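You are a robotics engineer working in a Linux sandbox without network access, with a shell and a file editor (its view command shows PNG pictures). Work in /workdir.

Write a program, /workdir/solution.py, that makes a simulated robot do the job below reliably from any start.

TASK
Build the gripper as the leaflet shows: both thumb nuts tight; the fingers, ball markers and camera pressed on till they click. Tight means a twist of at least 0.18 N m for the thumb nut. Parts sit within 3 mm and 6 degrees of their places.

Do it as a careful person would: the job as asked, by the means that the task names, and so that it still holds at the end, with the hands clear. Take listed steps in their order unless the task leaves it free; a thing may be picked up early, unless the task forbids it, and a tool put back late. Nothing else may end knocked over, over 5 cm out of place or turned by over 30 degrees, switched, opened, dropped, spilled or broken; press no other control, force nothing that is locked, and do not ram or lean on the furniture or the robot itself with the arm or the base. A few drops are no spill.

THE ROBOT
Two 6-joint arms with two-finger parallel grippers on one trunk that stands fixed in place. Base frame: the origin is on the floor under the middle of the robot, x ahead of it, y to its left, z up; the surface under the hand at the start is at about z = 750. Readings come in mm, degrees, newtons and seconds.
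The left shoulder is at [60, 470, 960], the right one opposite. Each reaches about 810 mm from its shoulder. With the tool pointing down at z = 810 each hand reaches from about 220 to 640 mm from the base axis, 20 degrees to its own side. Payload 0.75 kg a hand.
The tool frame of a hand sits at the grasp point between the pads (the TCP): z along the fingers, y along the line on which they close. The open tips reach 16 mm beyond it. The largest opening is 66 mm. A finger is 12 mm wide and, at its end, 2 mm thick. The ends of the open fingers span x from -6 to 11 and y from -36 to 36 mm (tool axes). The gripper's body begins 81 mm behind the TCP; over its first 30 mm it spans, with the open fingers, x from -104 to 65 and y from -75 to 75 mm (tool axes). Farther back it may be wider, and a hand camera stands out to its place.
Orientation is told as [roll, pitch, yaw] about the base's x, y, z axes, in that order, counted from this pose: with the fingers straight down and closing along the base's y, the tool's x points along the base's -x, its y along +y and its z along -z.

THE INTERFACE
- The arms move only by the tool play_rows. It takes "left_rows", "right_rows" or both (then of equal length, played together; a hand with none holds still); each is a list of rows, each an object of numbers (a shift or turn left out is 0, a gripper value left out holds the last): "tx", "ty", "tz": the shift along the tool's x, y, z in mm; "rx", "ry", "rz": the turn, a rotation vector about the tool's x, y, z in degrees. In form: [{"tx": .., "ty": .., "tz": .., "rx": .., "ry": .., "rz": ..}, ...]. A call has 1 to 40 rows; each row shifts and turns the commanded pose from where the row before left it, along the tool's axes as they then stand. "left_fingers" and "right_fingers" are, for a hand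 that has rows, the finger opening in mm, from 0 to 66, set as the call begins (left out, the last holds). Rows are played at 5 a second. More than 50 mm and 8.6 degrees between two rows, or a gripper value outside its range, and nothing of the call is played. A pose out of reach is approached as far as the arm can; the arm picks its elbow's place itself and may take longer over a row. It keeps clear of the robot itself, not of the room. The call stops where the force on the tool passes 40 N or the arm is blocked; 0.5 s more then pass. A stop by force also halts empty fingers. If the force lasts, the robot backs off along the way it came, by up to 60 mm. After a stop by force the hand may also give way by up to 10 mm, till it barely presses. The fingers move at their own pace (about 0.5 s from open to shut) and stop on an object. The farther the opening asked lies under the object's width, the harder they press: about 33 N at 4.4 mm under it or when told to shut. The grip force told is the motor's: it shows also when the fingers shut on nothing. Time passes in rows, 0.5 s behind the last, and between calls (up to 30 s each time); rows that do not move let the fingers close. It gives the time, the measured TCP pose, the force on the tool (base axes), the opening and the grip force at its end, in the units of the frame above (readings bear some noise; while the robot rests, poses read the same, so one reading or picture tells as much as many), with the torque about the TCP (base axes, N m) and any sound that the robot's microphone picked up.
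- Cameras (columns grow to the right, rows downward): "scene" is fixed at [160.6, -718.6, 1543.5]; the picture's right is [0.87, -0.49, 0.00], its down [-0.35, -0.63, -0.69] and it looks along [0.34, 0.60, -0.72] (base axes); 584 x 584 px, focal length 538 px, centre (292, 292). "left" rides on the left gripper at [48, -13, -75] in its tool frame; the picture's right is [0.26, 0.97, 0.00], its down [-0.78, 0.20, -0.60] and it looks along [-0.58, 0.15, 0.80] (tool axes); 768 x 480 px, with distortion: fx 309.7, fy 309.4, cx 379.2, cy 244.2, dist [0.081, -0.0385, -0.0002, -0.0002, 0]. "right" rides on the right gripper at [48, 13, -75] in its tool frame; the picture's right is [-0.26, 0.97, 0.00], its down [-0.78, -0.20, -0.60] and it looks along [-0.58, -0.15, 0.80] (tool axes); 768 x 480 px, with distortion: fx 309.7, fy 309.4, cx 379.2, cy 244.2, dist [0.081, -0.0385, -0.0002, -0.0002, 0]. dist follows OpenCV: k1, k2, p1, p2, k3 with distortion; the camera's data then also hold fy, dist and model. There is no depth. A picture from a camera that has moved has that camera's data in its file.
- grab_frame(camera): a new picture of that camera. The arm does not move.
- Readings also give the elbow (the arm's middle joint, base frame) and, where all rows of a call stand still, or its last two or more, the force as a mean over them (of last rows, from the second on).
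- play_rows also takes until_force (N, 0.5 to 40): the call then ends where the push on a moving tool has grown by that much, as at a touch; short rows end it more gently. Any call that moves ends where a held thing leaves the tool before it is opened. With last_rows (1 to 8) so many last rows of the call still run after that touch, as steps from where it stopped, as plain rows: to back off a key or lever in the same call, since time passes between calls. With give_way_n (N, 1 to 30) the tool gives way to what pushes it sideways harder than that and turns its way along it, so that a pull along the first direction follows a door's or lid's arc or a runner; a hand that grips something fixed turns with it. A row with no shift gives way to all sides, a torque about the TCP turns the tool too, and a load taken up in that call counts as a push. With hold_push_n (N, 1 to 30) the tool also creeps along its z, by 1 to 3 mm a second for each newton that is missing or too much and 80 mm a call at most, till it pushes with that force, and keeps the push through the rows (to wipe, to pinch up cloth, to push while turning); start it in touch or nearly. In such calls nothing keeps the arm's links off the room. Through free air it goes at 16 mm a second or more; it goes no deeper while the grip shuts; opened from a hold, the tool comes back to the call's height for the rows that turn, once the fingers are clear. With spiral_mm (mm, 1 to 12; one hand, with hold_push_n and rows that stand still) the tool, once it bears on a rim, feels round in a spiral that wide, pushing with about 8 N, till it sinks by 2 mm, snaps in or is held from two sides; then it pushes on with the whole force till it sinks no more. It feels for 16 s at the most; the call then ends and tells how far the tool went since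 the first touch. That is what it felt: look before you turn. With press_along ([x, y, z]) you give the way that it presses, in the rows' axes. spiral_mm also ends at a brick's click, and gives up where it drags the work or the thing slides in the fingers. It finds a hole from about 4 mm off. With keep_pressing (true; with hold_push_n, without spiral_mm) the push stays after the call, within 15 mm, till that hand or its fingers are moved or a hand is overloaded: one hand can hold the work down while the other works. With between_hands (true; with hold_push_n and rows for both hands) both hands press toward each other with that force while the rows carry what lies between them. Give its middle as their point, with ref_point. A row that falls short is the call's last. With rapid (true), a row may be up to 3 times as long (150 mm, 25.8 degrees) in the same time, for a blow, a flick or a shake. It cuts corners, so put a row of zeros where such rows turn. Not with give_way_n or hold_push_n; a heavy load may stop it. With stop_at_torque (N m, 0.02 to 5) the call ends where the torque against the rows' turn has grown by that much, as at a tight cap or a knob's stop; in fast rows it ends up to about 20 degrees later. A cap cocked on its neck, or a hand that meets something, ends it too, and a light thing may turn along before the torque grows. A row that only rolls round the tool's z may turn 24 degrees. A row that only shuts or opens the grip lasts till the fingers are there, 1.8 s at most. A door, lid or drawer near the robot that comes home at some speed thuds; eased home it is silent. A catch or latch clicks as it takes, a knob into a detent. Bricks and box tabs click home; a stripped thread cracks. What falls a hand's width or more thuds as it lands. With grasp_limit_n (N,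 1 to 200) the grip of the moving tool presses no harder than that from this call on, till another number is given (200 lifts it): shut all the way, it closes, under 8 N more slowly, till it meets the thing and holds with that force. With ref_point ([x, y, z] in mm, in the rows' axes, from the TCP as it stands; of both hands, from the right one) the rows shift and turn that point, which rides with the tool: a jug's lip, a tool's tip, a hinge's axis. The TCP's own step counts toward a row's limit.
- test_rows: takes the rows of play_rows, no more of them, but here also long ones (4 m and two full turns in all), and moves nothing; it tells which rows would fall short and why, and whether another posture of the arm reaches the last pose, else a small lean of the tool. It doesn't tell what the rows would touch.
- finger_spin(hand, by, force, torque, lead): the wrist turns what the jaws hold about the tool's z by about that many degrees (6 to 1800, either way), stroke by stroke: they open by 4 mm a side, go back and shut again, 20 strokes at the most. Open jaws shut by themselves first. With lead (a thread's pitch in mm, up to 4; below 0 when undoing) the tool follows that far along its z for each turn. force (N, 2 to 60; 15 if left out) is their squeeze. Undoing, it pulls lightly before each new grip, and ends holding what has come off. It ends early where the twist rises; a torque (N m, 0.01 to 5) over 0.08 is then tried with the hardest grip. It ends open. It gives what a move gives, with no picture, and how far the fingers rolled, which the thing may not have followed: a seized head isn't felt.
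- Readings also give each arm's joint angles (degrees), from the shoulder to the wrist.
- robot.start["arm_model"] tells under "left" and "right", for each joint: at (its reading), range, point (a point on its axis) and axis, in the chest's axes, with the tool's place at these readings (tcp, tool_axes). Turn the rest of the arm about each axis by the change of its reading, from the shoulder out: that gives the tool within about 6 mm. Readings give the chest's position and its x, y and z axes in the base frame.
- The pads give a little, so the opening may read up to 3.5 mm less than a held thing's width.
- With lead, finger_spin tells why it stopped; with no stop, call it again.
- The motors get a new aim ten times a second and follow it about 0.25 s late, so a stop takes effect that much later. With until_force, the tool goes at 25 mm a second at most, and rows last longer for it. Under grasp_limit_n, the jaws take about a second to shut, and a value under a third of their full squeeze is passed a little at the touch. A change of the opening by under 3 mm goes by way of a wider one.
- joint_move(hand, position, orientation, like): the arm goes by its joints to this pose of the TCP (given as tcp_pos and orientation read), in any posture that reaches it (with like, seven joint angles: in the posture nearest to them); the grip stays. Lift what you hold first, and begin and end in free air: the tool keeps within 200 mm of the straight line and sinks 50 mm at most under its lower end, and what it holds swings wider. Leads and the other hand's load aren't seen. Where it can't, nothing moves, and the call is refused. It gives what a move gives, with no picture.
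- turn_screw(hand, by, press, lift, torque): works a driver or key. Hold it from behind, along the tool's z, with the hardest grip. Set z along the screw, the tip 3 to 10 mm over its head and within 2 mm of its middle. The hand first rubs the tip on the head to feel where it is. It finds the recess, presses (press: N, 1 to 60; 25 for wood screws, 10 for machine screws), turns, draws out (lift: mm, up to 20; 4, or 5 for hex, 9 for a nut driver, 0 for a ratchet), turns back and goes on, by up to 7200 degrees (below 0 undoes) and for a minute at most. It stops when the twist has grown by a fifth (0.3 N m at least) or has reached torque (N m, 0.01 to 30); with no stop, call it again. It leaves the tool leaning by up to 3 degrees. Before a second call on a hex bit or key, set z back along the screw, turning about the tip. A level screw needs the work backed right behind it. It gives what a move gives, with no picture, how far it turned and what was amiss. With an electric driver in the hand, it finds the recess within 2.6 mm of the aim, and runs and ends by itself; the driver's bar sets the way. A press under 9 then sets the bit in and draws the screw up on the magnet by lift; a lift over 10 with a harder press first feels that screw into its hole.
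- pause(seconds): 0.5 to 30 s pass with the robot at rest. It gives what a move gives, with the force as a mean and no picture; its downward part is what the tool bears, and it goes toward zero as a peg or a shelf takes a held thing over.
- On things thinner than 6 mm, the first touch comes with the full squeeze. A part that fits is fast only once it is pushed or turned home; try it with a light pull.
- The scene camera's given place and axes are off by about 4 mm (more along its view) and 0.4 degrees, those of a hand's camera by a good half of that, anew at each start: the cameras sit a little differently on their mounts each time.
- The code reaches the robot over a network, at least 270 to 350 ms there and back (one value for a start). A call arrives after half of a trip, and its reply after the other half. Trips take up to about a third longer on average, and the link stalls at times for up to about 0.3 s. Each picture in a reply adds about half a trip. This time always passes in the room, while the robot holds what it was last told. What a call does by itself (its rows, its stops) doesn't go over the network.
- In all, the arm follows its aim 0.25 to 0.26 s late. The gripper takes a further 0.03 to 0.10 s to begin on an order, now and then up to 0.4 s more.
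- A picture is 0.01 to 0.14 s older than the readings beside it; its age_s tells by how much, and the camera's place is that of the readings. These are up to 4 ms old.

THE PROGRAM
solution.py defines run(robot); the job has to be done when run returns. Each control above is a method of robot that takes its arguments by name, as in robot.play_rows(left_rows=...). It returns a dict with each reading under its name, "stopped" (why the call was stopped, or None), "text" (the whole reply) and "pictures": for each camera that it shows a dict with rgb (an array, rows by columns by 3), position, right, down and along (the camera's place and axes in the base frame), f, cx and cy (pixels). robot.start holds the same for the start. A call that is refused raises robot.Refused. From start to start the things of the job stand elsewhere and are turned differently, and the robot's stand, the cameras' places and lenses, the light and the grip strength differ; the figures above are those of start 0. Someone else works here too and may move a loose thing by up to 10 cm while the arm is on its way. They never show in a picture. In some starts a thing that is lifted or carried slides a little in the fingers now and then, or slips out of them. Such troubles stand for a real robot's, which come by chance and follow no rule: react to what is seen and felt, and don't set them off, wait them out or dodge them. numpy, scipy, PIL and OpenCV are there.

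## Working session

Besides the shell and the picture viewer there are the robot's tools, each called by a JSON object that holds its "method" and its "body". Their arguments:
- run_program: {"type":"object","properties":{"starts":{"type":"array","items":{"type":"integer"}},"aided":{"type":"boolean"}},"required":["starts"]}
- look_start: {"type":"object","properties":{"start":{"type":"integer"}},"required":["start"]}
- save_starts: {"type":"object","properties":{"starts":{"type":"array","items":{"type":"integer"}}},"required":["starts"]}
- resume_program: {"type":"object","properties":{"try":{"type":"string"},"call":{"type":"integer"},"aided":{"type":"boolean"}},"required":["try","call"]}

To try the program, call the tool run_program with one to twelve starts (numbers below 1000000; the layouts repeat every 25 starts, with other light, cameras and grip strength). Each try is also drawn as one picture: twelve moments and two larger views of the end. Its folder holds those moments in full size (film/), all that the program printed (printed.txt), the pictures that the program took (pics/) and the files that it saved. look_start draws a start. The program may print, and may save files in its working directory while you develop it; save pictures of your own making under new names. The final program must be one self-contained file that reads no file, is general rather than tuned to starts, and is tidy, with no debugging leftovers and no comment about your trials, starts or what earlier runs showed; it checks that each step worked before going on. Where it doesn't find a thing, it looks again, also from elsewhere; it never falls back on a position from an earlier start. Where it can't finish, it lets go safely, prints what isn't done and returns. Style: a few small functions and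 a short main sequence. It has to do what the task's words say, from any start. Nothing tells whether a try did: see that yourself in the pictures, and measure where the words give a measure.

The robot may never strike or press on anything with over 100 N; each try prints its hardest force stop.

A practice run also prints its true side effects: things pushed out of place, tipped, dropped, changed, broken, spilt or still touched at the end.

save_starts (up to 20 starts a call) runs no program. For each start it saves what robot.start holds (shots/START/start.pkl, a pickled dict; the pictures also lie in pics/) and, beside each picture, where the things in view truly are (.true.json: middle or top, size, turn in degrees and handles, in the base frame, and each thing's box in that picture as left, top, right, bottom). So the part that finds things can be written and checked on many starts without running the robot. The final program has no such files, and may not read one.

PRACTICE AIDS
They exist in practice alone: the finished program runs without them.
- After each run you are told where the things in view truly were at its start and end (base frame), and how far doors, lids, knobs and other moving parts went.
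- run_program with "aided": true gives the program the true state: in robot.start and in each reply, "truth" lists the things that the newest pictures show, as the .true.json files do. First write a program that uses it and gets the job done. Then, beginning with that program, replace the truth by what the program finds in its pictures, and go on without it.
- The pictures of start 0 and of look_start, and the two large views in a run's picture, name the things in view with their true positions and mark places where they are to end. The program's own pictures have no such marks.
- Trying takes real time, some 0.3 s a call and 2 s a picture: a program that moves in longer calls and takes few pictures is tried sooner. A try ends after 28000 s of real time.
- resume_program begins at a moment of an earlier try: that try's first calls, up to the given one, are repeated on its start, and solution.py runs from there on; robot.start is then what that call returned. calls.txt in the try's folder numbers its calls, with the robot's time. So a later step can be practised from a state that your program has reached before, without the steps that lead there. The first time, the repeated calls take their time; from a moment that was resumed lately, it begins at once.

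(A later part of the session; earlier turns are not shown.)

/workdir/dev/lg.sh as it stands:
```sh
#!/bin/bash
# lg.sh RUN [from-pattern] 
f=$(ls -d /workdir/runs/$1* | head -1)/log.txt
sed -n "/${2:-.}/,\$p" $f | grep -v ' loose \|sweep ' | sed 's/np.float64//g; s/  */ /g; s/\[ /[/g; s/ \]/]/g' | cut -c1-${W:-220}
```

```bash
cd /workdir; cat src/d_see.py src/e_find.py; cat dev/harness.py 2>/dev/null
```

```text
# ---------------------------------------------------------------- seeing

# For each paint: the mix of the (logarithmic) colour channels that is higher on it than around it.
PAINT_MIX = np.array([[0, 0, 0], [-0.6, -0.6, -0.6], [0, 0, 0], [0.6, 0.6, -1.2], [1.3, -0.3, -1], [1.6, -0.8, -0.8],
                      [-1.3, 0, 1.3], [-1.4, 2.4, -1]], np.float32)


class Shot:
    """A hand camera's picture without its distortion, and the camera's pose."""

    def __init__(self, picture, pose, white=None):
        self.pose, self.cues = pose, {}
        self.focal = np.array([picture["f"], picture.get("fy", picture["f"])])
        self.centre = np.array([picture["cx"], picture["cy"]], float)
        matrix = np.array([[self.focal[0], 0, self.centre[0]], [0, self.focal[1], self.centre[1]], [0, 0, 1]])
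        size = picture["rgb"].shape[1::-1]
        maps = cv2.initUndistortRectifyMap(matrix, np.array(picture.get("dist", [0] * 5), float), None, matrix, size, cv2.CV_32FC1)
        self.rgb = cv2.remap(picture["rgb"].astype(np.float32), *maps, cv2.INTER_CUBIC, borderMode=cv2.BORDER_REPLICATE).clip(0, 255)
        self.smooth = cv2.GaussianBlur(self.rgb, (0, 0), 0.6)
        self.free = (maps[0] > 3) & (maps[0] < size[0] - 4) & (maps[1] > 3) & (maps[1] < size[1] - 4)
        self.free[:3] = self.free[-3:] = self.free[:, :3] = self.free[:, -3:] = False
        grey = self.smooth.mean(2)
        self.grain = max(0.5, 1.5 * float(np.median(np.abs(np.diff(grey[::4], axis=1)))))
        self.white = np.median(self.smooth[grey >= np.percentile(grey, 65)], axis=0) if white is None else white

    def pixels(self, points):
        """Pixels of points given in the camera's axes."""
        return points[..., :2] / np.maximum(points[..., 2:], 1.0) * self.focal + self.centre

    def sees(self, pixels):
        column = pixels[..., 0].round().clip(0, self.free.shape[1] - 1).astype(int)
        row = pixels[..., 1].round().clip(0, self.free.shape[0] - 1).astype(int)
        return self.free[row, column]

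    def cover(self, points, margin):
        """Mark the outline of these points (camera's axes) as hidden."""
        mask = np.zeros(self.free.shape, np.uint8)
        hull = cv2.convexHull(self.pixels(points[points[:, 2] > 4]).round().astype(np.int32))
        cv2.fillConvexPoly(mask, hull, 1)
        cv2.polylines(mask, [hull], True, 1, 2 * margin)
        self.free &= mask == 0


def outline(shot, shape, pose, others=(), every=1, whole=False):
    """The edge points of a shape that the shot should show: points, pixels, outward normals, paints, weights."""
    local = inv(shot.pose) @ pose
    eye = inv(local)[:3, 3]
    edges = shape.edges[::every]
    point, tangent, face_a, face_b = edges[:, :3], edges[:, 3:6], edges[:, 6:9], edges[:, 9:12]
    radius, paint, weight, kind = edges[:, 12:].T
    ray = point - eye
    ray /= np.linalg.norm(ray, axis=1, keepdims=True)
    across = np.cross(tangent, ray)
    length = np.linalg.norm(across, axis=1)
    across /= length[:, None] + 1e-9
    facing_a, facing_b = -(face_a * ray).sum(1), -(face_b * ray).sum(1)
    outward = np.where((kind == RIM)[:, None], face_b, face_a + face_b)
    across[(across * outward).sum(1) < 0] *= -1
    crease = (np.minimum(facing_a, facing_b) > 0.06) & (kind == CORNER)
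    point = point + radius[:, None] * np.where(crease[:, None], outward / np.sqrt(2), across)
    shown = np.where(kind == RIM, facing_a > 0.1, (np.maximum(facing_a, facing_b) > 0) | (kind == ROUND)) & (length > 0.15)
    seen = apply(local, point)
    pixels = shot.pixels(seen)
    keep = np.flatnonzero(shown & (seen[:, 2] > 15) & (whole | shot.sees(pixels)))
    if len(keep):
        keep = keep[~shape.hides(point[keep], eye)]
    for other, other_pose in others:
        if len(keep):
            to_other = inv(other_pose) @ pose
            keep = keep[~other.hides(apply(to_other, point[keep]), apply(to_other, eye))]
    normal = (across[keep] @ local[:3, :3].T)[:, :2]
    normal /= np.linalg.norm(normal, axis=1, keepdims=True) + 1e-9
    weight = weight * length * np.where(crease, 0.35, 1.0)
    paint = np.where(crease | (kind == RIM) & (facing_b > 0), 0, paint).astype(int)
    return point[keep], pixels[keep], normal, paint[keep], weight[keep]


def edge_peaks(shot, pixels, normal, paint, span):
    """Along each normal: the offsets of the picture's edges, and how well each suits the paint (0 to 1)."""
    steps = np.arange(-span - 3, span + 4, dtype=np.float32)
    profile = 0
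    for aside in (-1.0, 0.0, 1.0):
        grid = (pixels + aside * normal[:, ::-1] * (1, -1))[:, None] + steps[:, None] * normal[:, None]
        profile = profile + cv2.remap(shot.smooth, grid.astype(np.float32), None, cv2.INTER_CUBIC, borderMode=cv2.BORDER_REPLICATE) / 3
    slope = np.sqrt(((profile[:, 2:] - profile[:, :-2]) ** 2).mean(2)) / 2
    before, here, after = slope[:, 1:-3], slope[:, 2:-2], slope[:, 3:-1]
    offset = steps[3:-3] + 0.5 * (after - before) / np.maximum(2 * here - before - after, 1e-6)
    rise = np.maximum(here - 0.8 * np.minimum(slope[:, :-4], slope[:, 4:]), 0)
    fit = ((here >= before) & (here > after)) * rise ** 2 / (rise ** 2 + (1.2 * shot.grain + 0.012 * profile[:, 3:-3].mean(2)) ** 2)
    mix = PAINT_MIX[paint]
    tone = np.einsum("nsk,nk->ns", np.log(profile.clip(0) + 12), mix)
    suits = ((tone[:, 1:-5] - tone[:, 5:-1]) / 0.3).clip(0.03, 1)
    return offset.clip(-span - 1, span + 1), fit * np.where(mix.any(1)[:, None], suits, 1) * (1 + here / 60) / 1.3


def pixel_rates(shot, pose, points, normal):
    """How far edge points move along their normals for each mm and degree that the pose moves (own axes)."""
    local = inv(shot.pose) @ pose
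    seen = apply(local, points)
    pull = normal * shot.focal / seen[:, 2:]
    pull = np.c_[pull, -(pull * seen[:, :2]).sum(1) / seen[:, 2]] @ local[:3, :3]
    return np.c_[pull, np.radians(np.cross(points, pull))]


def belief(pose, *spreads, axes=None):
    """A prior: the pose, and its stiffness from six spreads (mm, degrees) along its own or the given axes."""
    rotation = np.eye(3) if axes is None else pose[:3, :3].T @ axes[:3, :3]
    both = np.kron(np.eye(2), rotation)
    return pose, both @ np.diag(1 / np.square(spreads)) @ both.T


def refine(shot, members, pose, prior, others=(), spans=(7, 4, 2)):
    """Fit a rigid group of (shape, pose in the group) to the shot's edges. Gives pose, match (0 to 1) and stiffness."""
    match, stiffness = 0.0, prior[1]
    for span in spans:
        parts = []
        for shape, place in members:
            hiding = [(s, pose @ p) for s, p in members if p is not place] + list(others)
            points, *rest = outline(shot, shape, pose @ place, hiding)
            parts.append((apply(place, points), *rest))
        points, pixels, normal, paint, weight = map(np.concatenate, zip(*parts))
        if len(points) < 8:
            return pose, 0.0, prior[1]
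        offset, fit = edge_peaks(shot, pixels, normal, paint, span)
        rates = pixel_rates(shot, pose, points, normal)
        off_prior, step = twist(inv(prior[0]) @ pose), np.zeros(6)
        for width in np.geomspace(0.6 * span, max(0.8, 0.25 * span), 5):
            near = fit * np.exp(-0.5 * ((offset - (rates @ step)[:, None]) / width) ** 2)
            total = near.sum(1)
            trust = weight * total / (total + 0.15) / (1.5 + 0.5 * width ** 2)
            stiffness = rates.T @ (rates * trust[:, None]) + prior[1]
            step = np.linalg.solve(stiffness, rates.T @ (trust * (near * offset).sum(1) / (total + 1e-9)) - prior[1] @ off_prior)
        pose = pose @ untwist(step)
        hit = (fit * np.exp(-0.5 * (offset - (rates @ step)[:, None]) ** 2)).max(1).clip(0, 1)
        match = float(hit @ weight / (weight.sum() + 3))
    return pose, match, stiffness




def best_fit(shot, members, prior, others=(), tries=1, spans=(7, 4, 2), starts=()):
    """The best of several fits that begin at the prior's pose, at the given ones and at random ones around it."""
    steps = np.random.default_rng(0).multivariate_normal(np.zeros(6), np.linalg.inv(prior[1]), tries - 1)
    fits = [refine(shot, members, pose, prior, others, spans) for pose in [prior[0], *starts, *(prior[0] @ untwist(step) for step in steps)]]
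    return max(fits, key=lambda fit: fit[1] - 0.002 * surprise(fit[0], prior))


def surprise(pose, prior):
    off = twist(inv(prior[0]) @ pose)
    return off @ prior[1] @ off

# ---------------------------------------------------------------- finding


class Cues:
    """A shot, made smaller: how much each pixel looks like each paint, and like an edge of each of eight directions."""

    MARGIN = 120

    def __init__(self, shot, scale):
        image = cv2.resize(shot.smooth, None, fx=scale, fy=scale, interpolation=cv2.INTER_AREA)
        free = cv2.resize(shot.free.astype(np.float32), None, fx=scale, fy=scale, interpolation=cv2.INTER_AREA) > 0.9
        self.scale = scale
        self.paints = self.padded(paint_maps(image / shot.white) * free)
        ways = edge_maps(image, shot.grain * scale) * free
        self.edges = self.padded(ways - 0.5 * np.roll(ways, 4, axis=0))
        self.busy = self.padded(np.minimum(*(np.array([cv2.blur(way, (11, 11)) for way in half]) for half in (ways[:4], ways[4:]))).max(0)[None])[0]

    def padded(self, maps):
        return np.pad(maps.astype(np.float32), ((0, 0), (self.MARGIN,) * 2, (self.MARGIN,) * 2))

    def cells(self, pixels, reach=0):
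        """Rows and columns of the maps for pixels of the shot."""
        cells = ((pixels[..., ::-1] + 0.5) * self.scale - 0.5).round().astype(int) + self.MARGIN
        return cells.clip(reach, np.array(self.busy.shape) - reach - 1)


def cues_of(shot, scale):
    if scale not in shot.cues:
        shot.cues[scale] = Cues(shot, scale)
    return shot.cues[scale]


def paint_maps(image):
    hue, purity, light = np.moveaxis(cv2.cvtColor(image.astype(np.float32), cv2.COLOR_RGB2HSV), 2, 0)
    grey = np.interp(purity * np.minimum(light / 0.3, 1), (0.22, 0.38), (1, 0))

    def tint(middle, width, least):
        return np.interp(np.abs(wrap(hue - middle)), (width, width + 7), (1, 0)) * np.interp(purity, (least - 0.12, least), (0, 1))

    return np.array([grey, grey * np.interp(light, (0.3, 0.45), (1, 0)), grey * np.interp(light, (0.4, 0.6), (0, 1)),
                     tint(48, 11, 0.35), tint(23, 8, 0.45), tint(358, 11, 0.42), tint(220, 14, 0.5), tint(135, 35, 0.28)])


def edge_maps(image, grain):
    along, down = (cv2.Sobel(image, cv2.CV_32F, *order) / 8 for order in ((1, 0), (0, 1)))
    xx, yy, xy = (along * along).mean(2), (down * down).mean(2), (along * down).mean(2)
    energy, angle = np.hypot(xx - yy, 2 * xy), 0.5 * np.arctan2(2 * xy, xx - yy)
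    strength = energy / (energy + (1.2 * grain + 0.018 * image.mean(2)) ** 2)
    return np.array([cv2.dilate(strength * np.cos(angle - k * math.pi / 8) ** 8, np.ones((3, 3))) for k in range(8)])


def seen_spots(shot, shape, pose, others=()):
    """The pixels and paints of the spots of a shape that face the camera."""
    local = inv(shot.pose) @ pose
    eye = inv(local)[:3, 3]
    rays = eye - shape.spots[:, :3]
    spots = shape.spots[(rays * shape.spots[:, 3:6]).sum(1) > 0.2 * np.linalg.norm(rays, axis=1)]
    for other, other_pose in [(shape, pose), *others]:
        if len(spots):
            to_other = inv(other_pose) @ pose
            spots = spots[~other.hides(apply(to_other, spots[:, :3]), apply(to_other, eye))]
    return shot.pixels(apply(local, spots[:, :3])), spots[:, 6].astype(int)


def colour_match(shot, shape, pose, others=()):
    pixels, paint = seen_spots(shot, shape, pose, others)
    shown = shot.sees(pixels)
    if shown.sum() < 3:
        return 0.5
    cues = cues_of(shot, 1.0)
    rows, columns = cues.cells(pixels[shown]).T
    return float(cues.paints[paint[shown], rows, columns].mean())


def slide_template(shot, cues, shape, pose, reach):
    """Move the shape's look across the picture, up to `reach` cells each way. Gives the best score and its shift in pixels."""
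    _, pixels, normal, _, weight = outline(shot, shape, pose, every=len(shape.edges) // 130 + 1, whole=True)
    spots, paint = seen_spots(shot, shape, pose)
    every = len(spots) // 14 + 1
    way = (np.arctan2(normal[:, 1], normal[:, 0]) * 8 / np.pi).round().astype(int) % 8
    score = 0
    for maps, layer, where, share in ((cues.edges, way, pixels, 0.6 * weight / (weight.sum() + 1e-9)),
                                      (cues.paints, paint[::every], spots[::every], np.full(len(paint[::every]), 0.4 / max(1, len(paint[::every]))))):
        rows, columns = (cues.cells(where, reach) - reach).T
        windows = np.lib.stride_tricks.sliding_window_view(maps, (2 * reach + 1,) * 2, axis=(1, 2))
        score = score + np.tensordot(share.astype(np.float32), windows[layer, rows, columns], 1)
    row, column = np.unravel_index(score.argmax(), score.shape)
    return float(score[row, column]), np.array([column - reach, row - reach]) / cues.scale


def scan(shot, kind, spots, rests):
    """Rough poses for a kind of part near these spots of the table: (score, pose), best first."""
    shape, size, spacing, found = kind.shape, kind.shape.size, kind.spacing, []
    for spot in spots:
        seen = apply(inv(shot.pose), spot + (0, 0, min(shape.middle[2], 25)))
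        pixel, zoom = shot.pixels(seen), shot.focal[0] / max(seen[2], 40)
        if seen[2] < 40 or not shot.sees(pixel + zoom * spacing / 2 * np.array([[0, 0], [1, 0], [-1, 0], [0, 1], [0, -1]])).any():
            continue
        cues = cues_of(shot, min(1.0, 2.0 ** round(math.log2(kind.detail / (size * zoom)))))
        reach = min(int(0.62 * spacing * zoom * cues.scale) + 2, 50)
        wide = reach + int(0.3 * size * zoom * cues.scale)
        row, column = cues.cells(pixel, wide)
        around = np.s_[row - wide:row + wide + 1, column - wide:column + wide + 1]
        if cues.busy[around].max() < 0.15 or cv2.blur(cues.paints[PAINTS.index(kind.paint)][around], (3, 3)).max() < 0.5:
            continue
        for rest in rests:
            upright = abs(rest[2, 2]) > 0.99
            span = 360 if not upright else 360 / kind.turns if kind.turns else 1
            for yaw in np.arange(0, span, 10 if size < 100 else 6):
                pose = shift(*spot) @ turn(z=yaw) @ rest
                score, offset = slide_template(shot, cues, shape, pose, reach)
                found.append((score, moved_in_picture(shot, pose, apply(pose, shape.middle), offset)))
    return sorted(found, key=lambda item: -item[0])


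def moved_in_picture(shot, pose, point, offset):
    """The pose, shifted level so that its point moves by this offset in the picture."""
    pixel = shot.pixels(apply(inv(shot.pose), point)) + offset
    ray = shot.pose[:3, :3] @ np.r_[(pixel - shot.centre) / shot.focal, 1]
    return shift(*(shot.pose[:3, 3] + ray * (point[2] - shot.pose[2, 3]) / min(ray[2], -0.05) - point)) @ pose


def rest_poses(kind, fallen):
    """The ways that a part can lie, with its middle over the origin."""
    shape, rests = kind.shape, []
    for way in [np.eye(4)] + [turn(*angles) for angles in kind.falls] * fallen:
        corners = apply(way, corners_of(shape))
        rests.append(shift(*-apply(way, shape.middle)[:2], -corners[:, 2].min()) @ way)
    return rests


def corners_of(shape):
    """Points on the outside of a shape's blocks: their corners, or eight round each end."""
    points = []
    for *block, is_round in shape.blocks:
        ring = [(np.cos(a), np.sin(a)) for a in np.arange(8) * np.pi / 4] if is_round else itertools.product((-1, 1), repeat=2)
        points += [np.array(block[:3]) + np.array(block[3:]) * (x, y, z) for x, y in ring for z in (-1, 1)]
    return np.array(points)


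class Thing:
    """A part as it was seen."""

    def __init__(self, kind, pose, score=0.0):
        self.kind, self.shape, self.pose, self.score = kind, kind.shape, pose, score
        self.sure = score > 0.66
        self.missed = []  # tool poses at which a grasp has failed

    @property
    def upright(self):
        return self.pose[2, 2] > 0.9

    @property
    def middle(self):
        return apply(self.pose, self.shape.middle)


def fit_thing(shot, kind, pose, others=()):
    """Fit a rough pose of a part that lies about."""
    loose = kind.wobble if pose[2, 2] > 0.99 else (3, 6)
    prior = belief(pose, 12, 12, loose[0], loose[1], loose[1], 10, axes=np.eye(4))
    pose, match, _ = refine(shot, [(kind.shape, np.eye(4))], pose, prior, others, spans=(9, 5, 3, 2))
    shown = len(outline(shot, kind.shape, pose)[0]) / (len(outline(shot, kind.shape, pose, whole=True)[0]) + 1e-9)
    colour = colour_match(shot, kind.shape, pose, others)
    return Thing(kind, pose, match * min(1, 0.35 + 0.8 * colour) * min(1, 0.4 + 0.8 * shown) - 0.003 * surprise(pose, prior))


def spots_near(middle, radius, spacing):
    steps = spacing * np.arange(-(radius // spacing) - 1, radius // spacing + 2)
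    return [np.array([middle[0] + x, middle[1] + y, TABLE]) for x in steps for y in steps if math.hypot(x, y) < radius + spacing / 2]


def detect(shot, kind, spots, fallen=False, count=4, others=()):
    """Things of this kind near these spots of the table, best first."""
    rough = []
    for score, pose in scan(shot, kind, [spot + (0, 0, kind.wobble[0]) for spot in spots], rest_poses(kind, fallen)):
        if score < 0.4 or len(rough) == 3 * count:
            break
        near = [other for other in rough if norm(apply(other, kind.shape.middle) - apply(pose, kind.shape.middle)) < 25]
        if len(near) < (3 if count > 2 else 6) and all(max(np.divide(gap_between(other, pose), (5, 15))) > 1 for other in near):
            rough.append(pose)
    return distinct([fit_thing(shot, kind, pose, others) for pose in rough])


def distinct(things):
    """The things, best first, without those that stand where a better one does."""
    kept = []
    for thing in sorted(things, key=lambda thing: -thing.score):
        if not any(overlap(thing, other) for other in kept):
            kept.append(thing)
    return kept


def overlap(a, b):
    def inside(one, other):
        return (np.abs(apply(inv(other.pose), one.middle) - other.shape.middle) < other.shape.high - other.shape.middle + 4).all()
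    return inside(a, b) or inside(b, a)


def find_leaflet(picture):
    """The leaflet, which leans back facing the robot, by the layout of its print."""
    shot, layout, found = Shot(picture, camera_pose(picture)), np.ones((60, 84), np.float32), []
    for left, right, low, high in LEAFLET_PRINT:
        layout[low // 5:high // 5, left // 5 + 42:right // 5 + 42] = 0
    layout, grey = cv2.GaussianBlur(layout, (0, 0), 1), cv2.GaussianBlur((shot.rgb / shot.white).min(2).clip(0.45, 1), (0, 0), 1.2)
    across, up = np.meshgrid(np.arange(-548, 550, 5), np.arange(2, 300, 5))
    for x, yaw in itertools.product(range(540, 840, 8), range(-105, -74, 2)):
        plane = shift(x, 0, TABLE) @ turn(z=yaw) @ turn(x=63)
        pixels = shot.pixels(apply(inv(shot.pose) @ plane, np.dstack([across, up, 0 * up])))
        scores = cv2.matchTemplate(cv2.remap(grey, pixels.astype(np.float32), None, cv2.INTER_LINEAR), layout, cv2.TM_CCOEFF_NORMED)
        found.append(Thing(LEAFLET, plane @ shift(5 * scores.argmax() - 340), float(scores.max())))
    return max(found, key=lambda thing: thing.score)

import pickle, time, os
LOG=open('log.txt','w');np.set_printoptions(precision=2,suppress=True,linewidth=170)
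CALLS=[0];CLOCK=[0];KEPT=[0];LAST={};TRUTH={}
NAMES={'gripper base':BASE,'stepper motor':MOTOR,'driver board':BOARD,'guide deck':DECK,'brass pinion':PINION,'toothed rack':RACK,'slotted cover':COVER,'thumb nut':NUT,'gripper finger':FINGER,'ball marker':MARKER,'wrist camera':CAMERA}
def true_pose(t):
    k=NAMES[t['name']];return shift(*t['centre'])@turn(z=t['yaw']+180*(k in(FINGER,RACK)))@shift(*-k.shape.middle+(0,1.35*(k is RACK),0))
def log(*a):print(f'{CALLS[0]}|{CLOCK[0]:.0f}',*a,file=LOG,flush=True)
def keep(shot,tag,items):
    os.makedirs('k',exist_ok=True);KEPT[0]+=1
    names={id(k.shape):k.name for k in (*PARTS,BASE,LEAFLET)}
    f=f'k/{CALLS[0]:04d}'
    if not os.path.exists(f+'.jpg'):cv2.imwrite(f+'.jpg',LAST['pic']['rgb'][...,::-1],[1,96,cv2.IMWRITE_JPEG_SAMPLING_FACTOR,cv2.IMWRITE_JPEG_SAMPLING_FACTOR_444])
    pickle.dump(dict(pic={k:v for k,v in LAST['pic'].items() if k!='rgb'},pose=shot.pose,white=shot.white,free=np.packbits(shot.free),truth=LAST.get('truth'),items=[(names[id(s)],p) for s,p in items]),open(f'{f}_{KEPT[0]:04d}_{tag}.pkl','wb'))
class Spy:
    def __init__(s,robot):s.r=robot;s.start=robot.start;s.Refused=robot.Refused
    def __getattr__(s,n):
        f=getattr(s.r,n)
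        def g(**k):
            r=f(**k);CALLS[0]+=1;CLOCK[0]=r.get('clock',CLOCK[0])
            if n=='grab_frame':LAST['pic']=r['pictures'][k['camera']];LAST['truth']=r.get('truth')
            for t in r.get('truth') or []:TRUTH.setdefault(t['name'],[]).append(t)
            odd=[l for l in r['text'].splitlines() if 'joints allow' not in l and 'mean force' not in l and not l.split(':')[0].strip().replace('left_','').replace('right_','') in ('clock','tcp_pos','orientation','force','ft_torque','finger_gap','finger_force','joint angles','elbow','chest position','chest axes')]
            if n not in('grab_frame',) and (r.get('stopped') or n not in('play_rows','joint_move') or len(odd)>VERB):log('   >',n,r.get('stopped'),' / '.join(odd)[:500])
            return r
        return g
VERB=0
KINDS={k.name:k for k in (*PARTS,BASE,LEAFLET)}
def save(bench,tag):
    th=lambda t:t and (t.kind.name,t.pose,max(t.score,.67*t.sure))
    pickle.dump(dict(calls=CALLS[0],gauge=bench.gauge.__dict__,leaflet=th(bench.leaflet),loose=[th(t) for t in bench.loose],built=[(STEPS.index(s),p) for s,p in bench.built.items()],
        arms={s:dict(sag=a.sag,origin=a.origin,mount=a.mount,white=a.white,command=a.command,astray=a.astray,load=th(a.load)) for s,a in bench.arms.items()}),open(f'state_{tag}.pkl','wb'))
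    log('SAVED',tag,'cpu',round(time.process_time()))
def restore(robot,path):
    d=pickle.load(open(path,'rb'));b=Bench.__new__(Bench);b.robot=robot;b.gauge=Gauge();b.gauge.__dict__.update(d['gauge']);CALLS[0]=d['calls']
    th=lambda t:t and Thing(KINDS[t[0]],t[1],t[2])
    b.leaflet=th(d['leaflet']);b.loose=[th(t) for t in d['loose']];b.built={STEPS[i]:p for i,p in d['built']};b.lost_at=None;b.base_lost=False;b.arms={}
    for s,v in d['arms'].items():
        a=Arm.__new__(Arm);a.robot,a.side,a.errors=robot,s,b.gauge.errors[b.gauge.share(s)];a.clicked=False;a.sag=SAG;a.origin=None;a.__dict__.update(v);a.load=th(v['load']);a.note(robot.start);b.arms[s]=a
    return b
def report(bench):
    for t in sorted(bench.loose,key=lambda t:(t.kind.name,-t.score)):
        tt=[x for n,k in NAMES.items() if k is t.kind for x in TRUTH.get(n,[])]
        d=min([norm(np.array(x['centre'])-t.middle) for x in tt],default=-1)
        log('  loose',t.kind.name,round(t.score,2),t.middle.round(),round(heading(t.pose[:3,0])),'up' if t.upright else 'FALLEN','err',round(d,1))
def mark(bench,tag):save(bench,f'{len(bench.built)}{tag}')
def truth_of(step,place):
    T=LAST.get('truth') or [];B=[t for t in T if t['name']=='gripper base'];P=[t for t in T if NAMES.get(t['name']) is step.kind]
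    if not(B and P):return ''
    S=true_pose(B[0])@place;t=min(P,key=lambda t:norm(true_pose(t)[:3,3]-S[:3,3]));d=twist(inv(S)@true_pose(t))
    return f"TRUE {d[:3].round(1)} yaw {wrap(d[5],360/step.kind.turns) if step.kind.turns else 0:.0f} tilt {t.get('tilt')}"
def error_of(thing):
    T=LAST.get('truth') or [];P=[t for t in T if NAMES.get(t['name']) is thing.kind]
    return '' if not P else 'off %.0f'%min(norm(np.array(t['centre'])-thing.middle) for t in P)
def steps(b,order=range(14),base=True):
    import traceback,resource
    k='base'
    try:
        if base:persist(b,'base',lambda a:bring_base_near(b,a));save(b,'base')
        for k in order:
            s=STEPS[k];log('=====',k,s.kind.name);persist(b,s.kind.name,lambda _:build(b,s));save(b,f'after{k}')
    except Exception:log(traceback.format_exc());print('failed at',k)
    finish(b);log('END rss',resource.getrusage(0).ru_maxrss//1024,'cpu',round(time.process_time()))
def begin(robot):
    robot=Spy(robot);b=Bench(robot);survey(b);report(b);save(b,'survey');return b
START=int(os.getcwd().split('start')[-1]) if 'start' in os.getcwd() else 0
```

```bash
cd /workdir; ls runs | grep 017; W=200 dev/lg.sh 017_start12 "=====" | head -120
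```

```text
017_start0
017_start1
017_start12
017_start15
017_start17
017_start19
017_start2
017_start21
017_start34
017_start38
017_start49
017_start7
130|368 ===== 2 deck
130|368 plans [((0.0), True, 'left', 0, 56, 66, [593.0, 355.0, 770.0])]
132|376 refit deck [(0.75)] [-0.26 0.99 0.01 -1.28 -0.5 -0.34] off 8
134|381 creep 1.0 [-0.99 0.05 2.53 -0.06 0.04 -0.6]
135|384 creep 0.31 [-0.18 -0.27 0.96 -0.1 0.16 0.08]
136|384 refit deck [(0.69), (0.69)] [-0.14 0.79 -1.3 1.17 0.09 -0.01] off 9
138|389 at grasp [0.03 -1.99 -1.46 0.39 -0.2 0.09] gap 55.7 56
140|392 load deck [0.65] [0.13 0.24 -0.22 -0.18 0.48 -0.09] gap 55.7
142|401 load deck [0.72] [-0.1 -0.09 0.16 -0.15 -0.06 -0.02] gap 55.7
142|401 base left 0.53 [0.54 -0.19 0.26 -0.02 -0.08 -0.21] 0.6
142|401 base left 0.52 [0.63 -0.23 0.26 -0.02 -0.07 -0.31] 0.5
142|401 line 2.67 [0.97 -2.33 -10.05 -0.02 0.21 0.12]
143|404 creep 1.87 [1.42 -0.47 1.9 0.12 0.63 0.29]
144|407 creep 1.31 [-0.55 1.15 -0.43 0.21 -0.08 -0.08]
145|409 creep 2.52 [1.64 -1.32 2.52 0.43 0.33 0.25]
146|409 load deck [0.72] [-0.04 0. 0.09 0.01 0. 0.01] gap 55.7
146|409 base left 0.67 [-0.63 -0.53 0.1 -0.03 -0.01 -0.54] 0.9
146|409 line 1.73 [1. -0.82 2.51 0.43 0.28 -0.27]
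147|412 creep 2.59 [-2.38 0.42 0.05 -0.48 -0.33 -0.08]
148|415 creep 1.33 [-0.64 0.95 -2.35 0.23 -0.1 -0.21]
149|418 creep 0.8 [0.36 0.63 -0.46 -0.16 -0.1 0.03]
150|418 load deck [0.71] [0.03 -0.02 0.04 0. -0.02 -0.] gap 55.7
150|418 base left 0.63 [0.54 0.29 0.15 -0.08 -0.04 -0.28] 0.5
150|418 line 1.1 [0.97 0.17 -0.36 -0.21 -0.1 -0.25]
150|418 SAVED 0lined cpu 51
151|420 entered [-0.15 -0.1 29.78 0.07 -0.29 0.05] [-4.9, 11.0, 3.2] False
152|426 bear 3 2.5 [-0.62 -0. 25.21 -0.2 0.8 0.24] [7.8, -14.4, -1.4] False
153|426 load deck [0.72] [-0.43 -0.01 0.22 0. 3.42 -0.03] gap 55.7
153|426 base left 0.69 [-0.42 -0.18 0.12 -0.04 -0.01 -0.08] 0.2
156|430 load deck [0.72] [-0.09 -0.01 0.02 0.01 0.07 -0.01] gap 55.7
156|430 base left 0.56 [0.34 -0.41 0.04 -0. -0.03 -0.26] 0.2
156|430 base left 0.56 [0.2 -0.35 0.06 0.02 -0.04 -0.07] 0.1
156|430 line 2.9 [-0.91 -2.5 -11.2 0.28 0.34 0.25]
157|433 creep 1.7 [1.46 -0.46 -0.2 0.11 0.32 0.09]
158|436 creep 3.09 [2.91 -0.12 0.64 0.1 0.61 -0.02]
159|438 creep 2.9 [-2.65 0.87 -1.83 -0.19 -0.48 0.1]
160|438 load deck [0.71] [0.02 0. -0.01 -0.04 -0. 0.02] gap 55.7
160|438 base left 0.66 [-0.26 0.48 0.11 -0.01 -0.01 0.18] 0.2
160|438 line 3.04 [-2.87 0.32 -1.77 -0.24 -0.5 0.31]
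161|442 creep 0.97 [-0.77 -0.48 -0.92 0.11 -0.02 -0.11]
162|444 creep 1.23 [-1.03 -0.69 0.03 -0.18 -0.03 -0.]
163|447 creep 2.06 [2.07 0.7 4.29 0.15 0.49 0.01]
164|447 load deck [0.71] [0.06 -0.01 -0.03 0.04 0. -0.02] gap 55.7
164|447 base left 0.68 [-0.03 -0.23 0.05 -0.01 -0.02 -0.2] 0.1
164|447 line 2.3 [2.1 0.98 4.25 0.18 0.5 -0.21]
165|450 creep 2.46 [-1.91 1.42 -3.79 -0.14 -0.39 -0.14]
166|452 creep 1.1 [0.64 -0.84 0.73 0.19 0.01 0.]
167|455 creep 2.99 [-3.02 -0.42 -1.34 -0.14 -0.1 -0.06]
168|455 load deck [0.72] [-0.02 0.01 0.03 -0.03 -0. 0.02] gap 55.7
168|455 base left 0.65 [0.24 0.04 0.12 0.03 -0.03 0.29] 0.2
168|455 line 2.84 [-2.81 -0.45 -1.23 -0.13 -0.08 0.25]
168|455 SAVED 0lined cpu 51
169|458 entered [1.15 -1.95 29.89 -0.01 -0.3 -0.39] [3.1, -10.1, 7.4] False
170|463 bear 3 2.5 [-1.59 -1.33 23.59 -0.11 0.29 -0.22] [7.7, -16.2, -3.2] False
171|463 load deck [0.71] [0.7 0.01 -0.39 0.1 -5.63 0.] gap 55.7
171|463 base left 0.67 [-0.6 -0.25 0.05 0.02 -0.02 0.15] 0.2
174|468 load deck [0.71] [-0. -0.01 0.03 -0. -0.04 -0.02] gap 55.7
174|468 base left 0.65 [0.33 -0.09 0.05 -0. -0.04 -0.42] 0.3
174|468 line 1.07 [-0.53 0.1 -12.34 0.02 0.28 -0.44]
175|471 creep 0.75 [0.35 0.34 1.42 0.07 0.08 -0.23]
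176|474 creep 1.13 [-0.03 0.81 -0.78 0.07 -0.01 -0.25]
177|476 creep 0.99 [0.7 -0.25 2.07 0.28 0.11 0.18]
178|476 load deck [0.72] [0.01 0. -0.01 -0.07 0.02 0.01] gap 55.7
178|476 base left 0.66 [0.34 -0.02 0.12 -0.08 -0.03 -0.05] 0.2
178|476 line 1.29 [1.01 -0.37 2.14 0.14 0.14 0.15]
179|479 creep 0.73 [-0.49 -0.26 -1.76 -0.38 -0.17 0.22]
180|482 creep 2.66 [2.37 -0.56 0.76 0.23 0.32 -0.17]
181|484 creep 1.92 [-1.62 -0.49 -2.05 0.03 -0.37 0.13]
182|484 load deck [0.72] [-0.01 -0.01 0.04 0.04 -0.01 -0.] gap 55.7
182|484 base left 0.68 [-0.35 0.16 0.03 0.01 -0.02 0.18] 0.1
182|484 line 2.41 [-2.01 -0.54 -2.08 0.13 -0.38 0.3]
183|488 creep 1.55 [1.24 -0.54 1.17 0.13 0.3 0.1]
184|490 creep 2.29 [-2.02 0.56 -1.63 -0.07 -0.41 0.]
185|493 creep 1.97 [1.73 0.07 4.08 0.13 0.28 -0.16]
186|493 load deck [0.71] [-0. -0. -0.03 -0.01 0.03 -0.01] gap 55.7
186|493 base left 0.66 [1.08 0.23 0.28 -0.06 -0.06 -0.12] 0.9
186|493 line 3.08 [2.75 -0.25 4.32 0.07 0.36 -0.3]
186|493 SAVED 0lined cpu 52
187|495 entered [0.67 -0.64 30.39 0.12 -0.13 -0.04] [-5.0, 13.9, -0.9] False
188|500 bear 3 2.5 [0.97 -3.08 30.03 -0.29 0.09 -0.41] [7.7, -15.8, 0.7] False
189|506 bear 3 4 [3.39 -4.33 29.77 -0.07 0.19 -0.58] [6.4, -15.2, 0.7] False
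190|506 load deck [0.7] [0.02 0.01 0.01 -0.01 -0.35 -0.01] gap 55.7
190|506 base left 0.63 [-0.83 0.07 -0.01 0.01 -0.03 -0.22] 0.5
191|510 lowered [7.31 -2.51 29.42 0.84 -2.02 -0.36] [-1.9, 1.0, 24.4] False
192|512 bear 5 0 [2.19 -2.36 29.71 -0.22 0.15 -0.42] [-2.1, 1.9, 5.7] False
193|518 bear 5 2.5 [-0.72 -2.16 24.05 -0.02 0.94 -0.54] [7.8, -15.6, -1.9] False
194|518 load deck [0.71] [0.58 0.01 -0.54 -0. -5.21 -0.06] gap 55.7
194|518 base left 0.7 [-0.14 -0.02 0.04 -0.04 0.02 0.04] 0.1
194|518 height 30.3
197|523 load deck [0.71] [0.08 -0.01 0.03 -0.02 -0.09 0.01] gap 55.7
197|523 base left 0.75 [0.26 -0.35 0.05 -0.05 0. -0.1] 0.1
197|523 line 2.3 [0.25 0.42 -17.59 -0.49 -0.48 -0.01]
198|526 creep 1.18 [-0.75 -0.11 -2.63 0.01 -0.16 0.16]
199|528 creep 1.35 [-0.95 0.39 -2.21 -0.18 -0.08 -0.06]
200|531 creep 2.02 [-1.19 1.35 -0.57 -0.06 -0.28 -0.11]
201|531 load deck [0.73] [-0.01 -0.01 0.01 -0.01 -0.01 -0.01] gap 55.7
201|531 base left 0.75 [0.07 0.14 0.05 -0.05 -0. 0.08] 0.1
201|531 line 1.78 [-1.16 1.12 -0.55 -0.1 -0.28 -0.04]
202|534 creep 1.13 [-1.28 -0.05 1.98 -0.01 -0.28 0.1]
203|537 creep 0.28 [0.28 -0.05 -1.01 -0.02 0.03 0.14]
204|537 load deck [0.73] [0. -0. 0.03 0.02 0. 0.] gap 55.7
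204|537 base left 0.72 [-0.18 0.2 0.08 -0.06 -0.02 -0.02] 0.1
204|537 line 0.42 [0.06 -0.27 -0.96 -0.02 0.05 0.12]
204|537 SAVED 0lined cpu 52
205|539 entered [1.2 0.07 31.14 0.21 -0.19 0.26] [1.6, -1.0, 2.9] False
206|545 bear 3 2.5 [2.89 -1.93 29.93 -0.3 -0.05 -0.14] [9.0, -17.9, -1.2] False
207|550 bear 3 4 [3.22 -0.74 29.78 -0.01 -0.15 -0.28] [8.2, -18.0, 0.9] False
208|550 load deck [0.72] [0. -0. -0.04 -0.02 -0.09 -0.08] gap 55.7
208|550 base left 0.73 [0.08 0.01 0.06 -0.04 0. -0.05] 0.0
209|554 lowered [4.34 -0.39 29.39 0.68 -1.6 -0.11] [0.4, -2.1, 25.0] False
210|556 bear 5 0 [0.88 -1.83 29.51 -0.16 -0.18 0.13] [4.3, -11.6, 10.1] False
211|562 bear 5 2.5 [-0.21 -1.67 29.12 -0.08 0.14 -0.26] [6.1, -14.4, 3.1] False
212|562 load deck [0.71] [0.17 -0.01 -0.26 0.03 -1.03 0.] gap 55.7
212|562 base left 0.71 [-0.12 -0.2 0.11 -0.06 -0.02 0.12] 0.2
212|562 height 30.5
215|566 load deck [0.71] [-0. 0.01 0. 0. -0.04 -0.] gap 55.7
215|566 base left 0.74 [-0.17 0.17 0.03 -0.03 0.01 -0.04] 0.0
215|566 line 1.48 [1.77 0.65 -17.85 -0.27 -0.15 -0.26]
216|569 creep 1.06 [0.03 0.79 -3.75 0.04 -0.33 -0.03]
217|572 creep 0.71 [-0.23 0.45 1. -0.15 -0.26 -0.17]
```

```bash
cd /workdir; W=400 dev/lg.sh 017_start49 | tail -22; W=200 dev/lg.sh 017_start21 "=====" | head -50
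```

```text
44|123 > play_rows None right hand out of reach, approached as far as the arm can: row 2 (row 2: the arm would meet the robot's body; short by 5.0 mm and 1.0 degrees)
44|123 travel stopped clock: 123.4
left_tcp_pos: [240.2, 555.2, 1081.8]
left_orientation: [0.4, 0.4, 2.3]
left_force: [0.6, -0.2, 0.1]
left_ft_torque: [0.0, -0.05, 0.04]
left_finger_gap: 66.0
left_finger_force: 0.1
left_joint angles: [-24.8, -29.9, 0.0, 113.9, -0.6, 96.3, -22.6]
left_elbow: [-29.1, 428.8, 1250.0]
right_t [-0.07 -8.85 -12.8 1.07 -1.6 1.54]
46|126 > play_rows None right hand out of reach, approached as far as the arm can: row 2 (row 2: the arm would meet the robot's body; short by 8.0 mm and 1.0 degrees)
46|126 travel stopped clock: 125.8
left_tcp_pos: [240.2, 555.2, 1081.8]
left_orientation: [0.4, 0.4, 2.3]
left_force: [0.8, 0.3, -0.4]
left_ft_torque: [0.04, 0.0, 0.0]
left_finger_gap: 66.0
left_finger_force: 0.0
left_joint angles: [-24.8, -29.9, 0.0, 113.9, -0.6, 96.3, -22.6]
left_elbow: [-29.1, 428.8, 1250.0]
right_tcp [2.42 -7.83 -15.87 1.54 -2. 1.96]
109|315 ===== 2 deck
112|326 refit deck [(0.45), (0.42)] [0.3 3.9 1.65 0.21 -0.77 0.88] off 8
140|411 plans []
140|411 TROUBLE deck there is no way to take it
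140|411 plans []
140|411 TROUBLE deck there is no way to take it
140|411 plans []
140|411 TROUBLE deck there is no way to take it
140|411 plans []
140|411 TROUBLE deck there is no way to take it
140|411 plans []
140|411 TROUBLE deck there is no way to take it
140|411 plans []
140|411 TROUBLE deck there is no way to take it
140|411 plans []
140|411 TROUBLE deck there is no way to take it
140|411 plans []
140|411 TROUBLE deck there is no way to take it
140|411 plans []
140|411 TROUBLE deck there is no way to take it
140|411 plans []
140|411 TROUBLE deck there is no way to take it
140|411 plans []
140|411 TROUBLE deck there is no way to take it
140|411 plans []
140|411 TROUBLE deck there is no way to take it
140|411 Traceback (most recent call last):
 File "solution.py", line 1895, in steps
 s=STEPS[k];log('=====',k,s.kind.name);persist(b,s.kind.name,lambda _:build(b,s));save(b,f'after{k}')
 ~~~~~~~^^^^^^^^^^^^^^^^^^^^^^^^^^^^^^^^^^^
 File "solution.py", line 1811, in persist
 raise Trouble(f"gave up on the {name}")
<run_path>.Trouble: gave up on the deck

142|421 END rss 252 cpu 55
```

```bash
cd /workdir; cat dev/k3.py | head -40; N=500 python dev/k3.py 017_start12:150:base 017_start12:153:base 017_start12:190:base 017_start12:208:base; W=200 dev/lg.sh 017_start12 "base plan" | head -8; grep -i -A8 "side effect\|hardest" runs/017_start12/printed.txt | head -30; ls runs/017_start12
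```

```text
# k3.py RUN:call ... : raw zoom and overlay side by side
exec(open('/workdir/dev/env.py').read())
L=[];N=int(os.environ.get('N',380))
for a in sys.argv[1:]:
    r,c,*t=a.split(':');fs=sorted(glob.glob(glob.glob(f'runs/{r}*')[0]+f'/k/{int(c):04d}_*{"".join(t)}.pkl'));sh,d=kept(fs[0]);it=d['items']
    px=outline(sh,*it[-1])[1];c=(px.min(0)+px.max(0))/2;h=np.ptp(px,axis=0).max()/2+18;k=N/(2*h);M=np.array([[k,0,N/2-k*c[0]],[0,k,N/2-k*c[1]]])
    im=cv2.warpAffine(show(sh,.7),M,(N,N),flags=cv2.INTER_CUBIC)
    for j,(s,p) in enumerate(it):
        for u in outline(sh,s,p,[(a,b) for a,b in it if b is not p])[1]@M[:,:2].T+M[:,2]:cv2.circle(im,tuple(np.round(u*16).astype(int)),16,(0,255,0) if j<len(it)-1 else (0,0,255),-1,cv2.LINE_AA,4)
    L.append(im)
cv2.imwrite('tmp/a.png',grid(L,min(1520//N,len(L))))
102|290 base plan ('left', 30, 35.4, (4.6), array([265.87, -35.5 , 748.96, 0. , 0. , -86.6]))
105|304 base left 0.83 [-0.32 0.02 0.36 -0.12 -0.08 -0.11] 0.7
107|308 creep 2.08 [-1.17 1.7 -0.36 -0.05 0.17 0.41]
108|311 creep 0.79 [-0.66 -0.75 0.56 0. -0.05 0.34]
109|311 base left 0.83 [-0.53 -0.27 0.81 -0.08 -0.11 0.03] 2.2
111|317 at grasp [-0.53 1.2 0.14 -0.07 0.22 -0.01] gap 35.2 35.4
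112|324 > play_rows None left hand out of reach, approached as far as the arm can: row 34 (row 34: the arm would meet the robot's body; short by 3.0 mm and 2.0 degrees)
117|332 settle left 0.83 [0.86 0.63 1.08 -0.16 -0.31 1.31]
calls.txt
film
film.png
k
log.txt
pics
printed.txt
solution.py
state_0lined.pkl
state_base.pkl
state_survey.pkl
```

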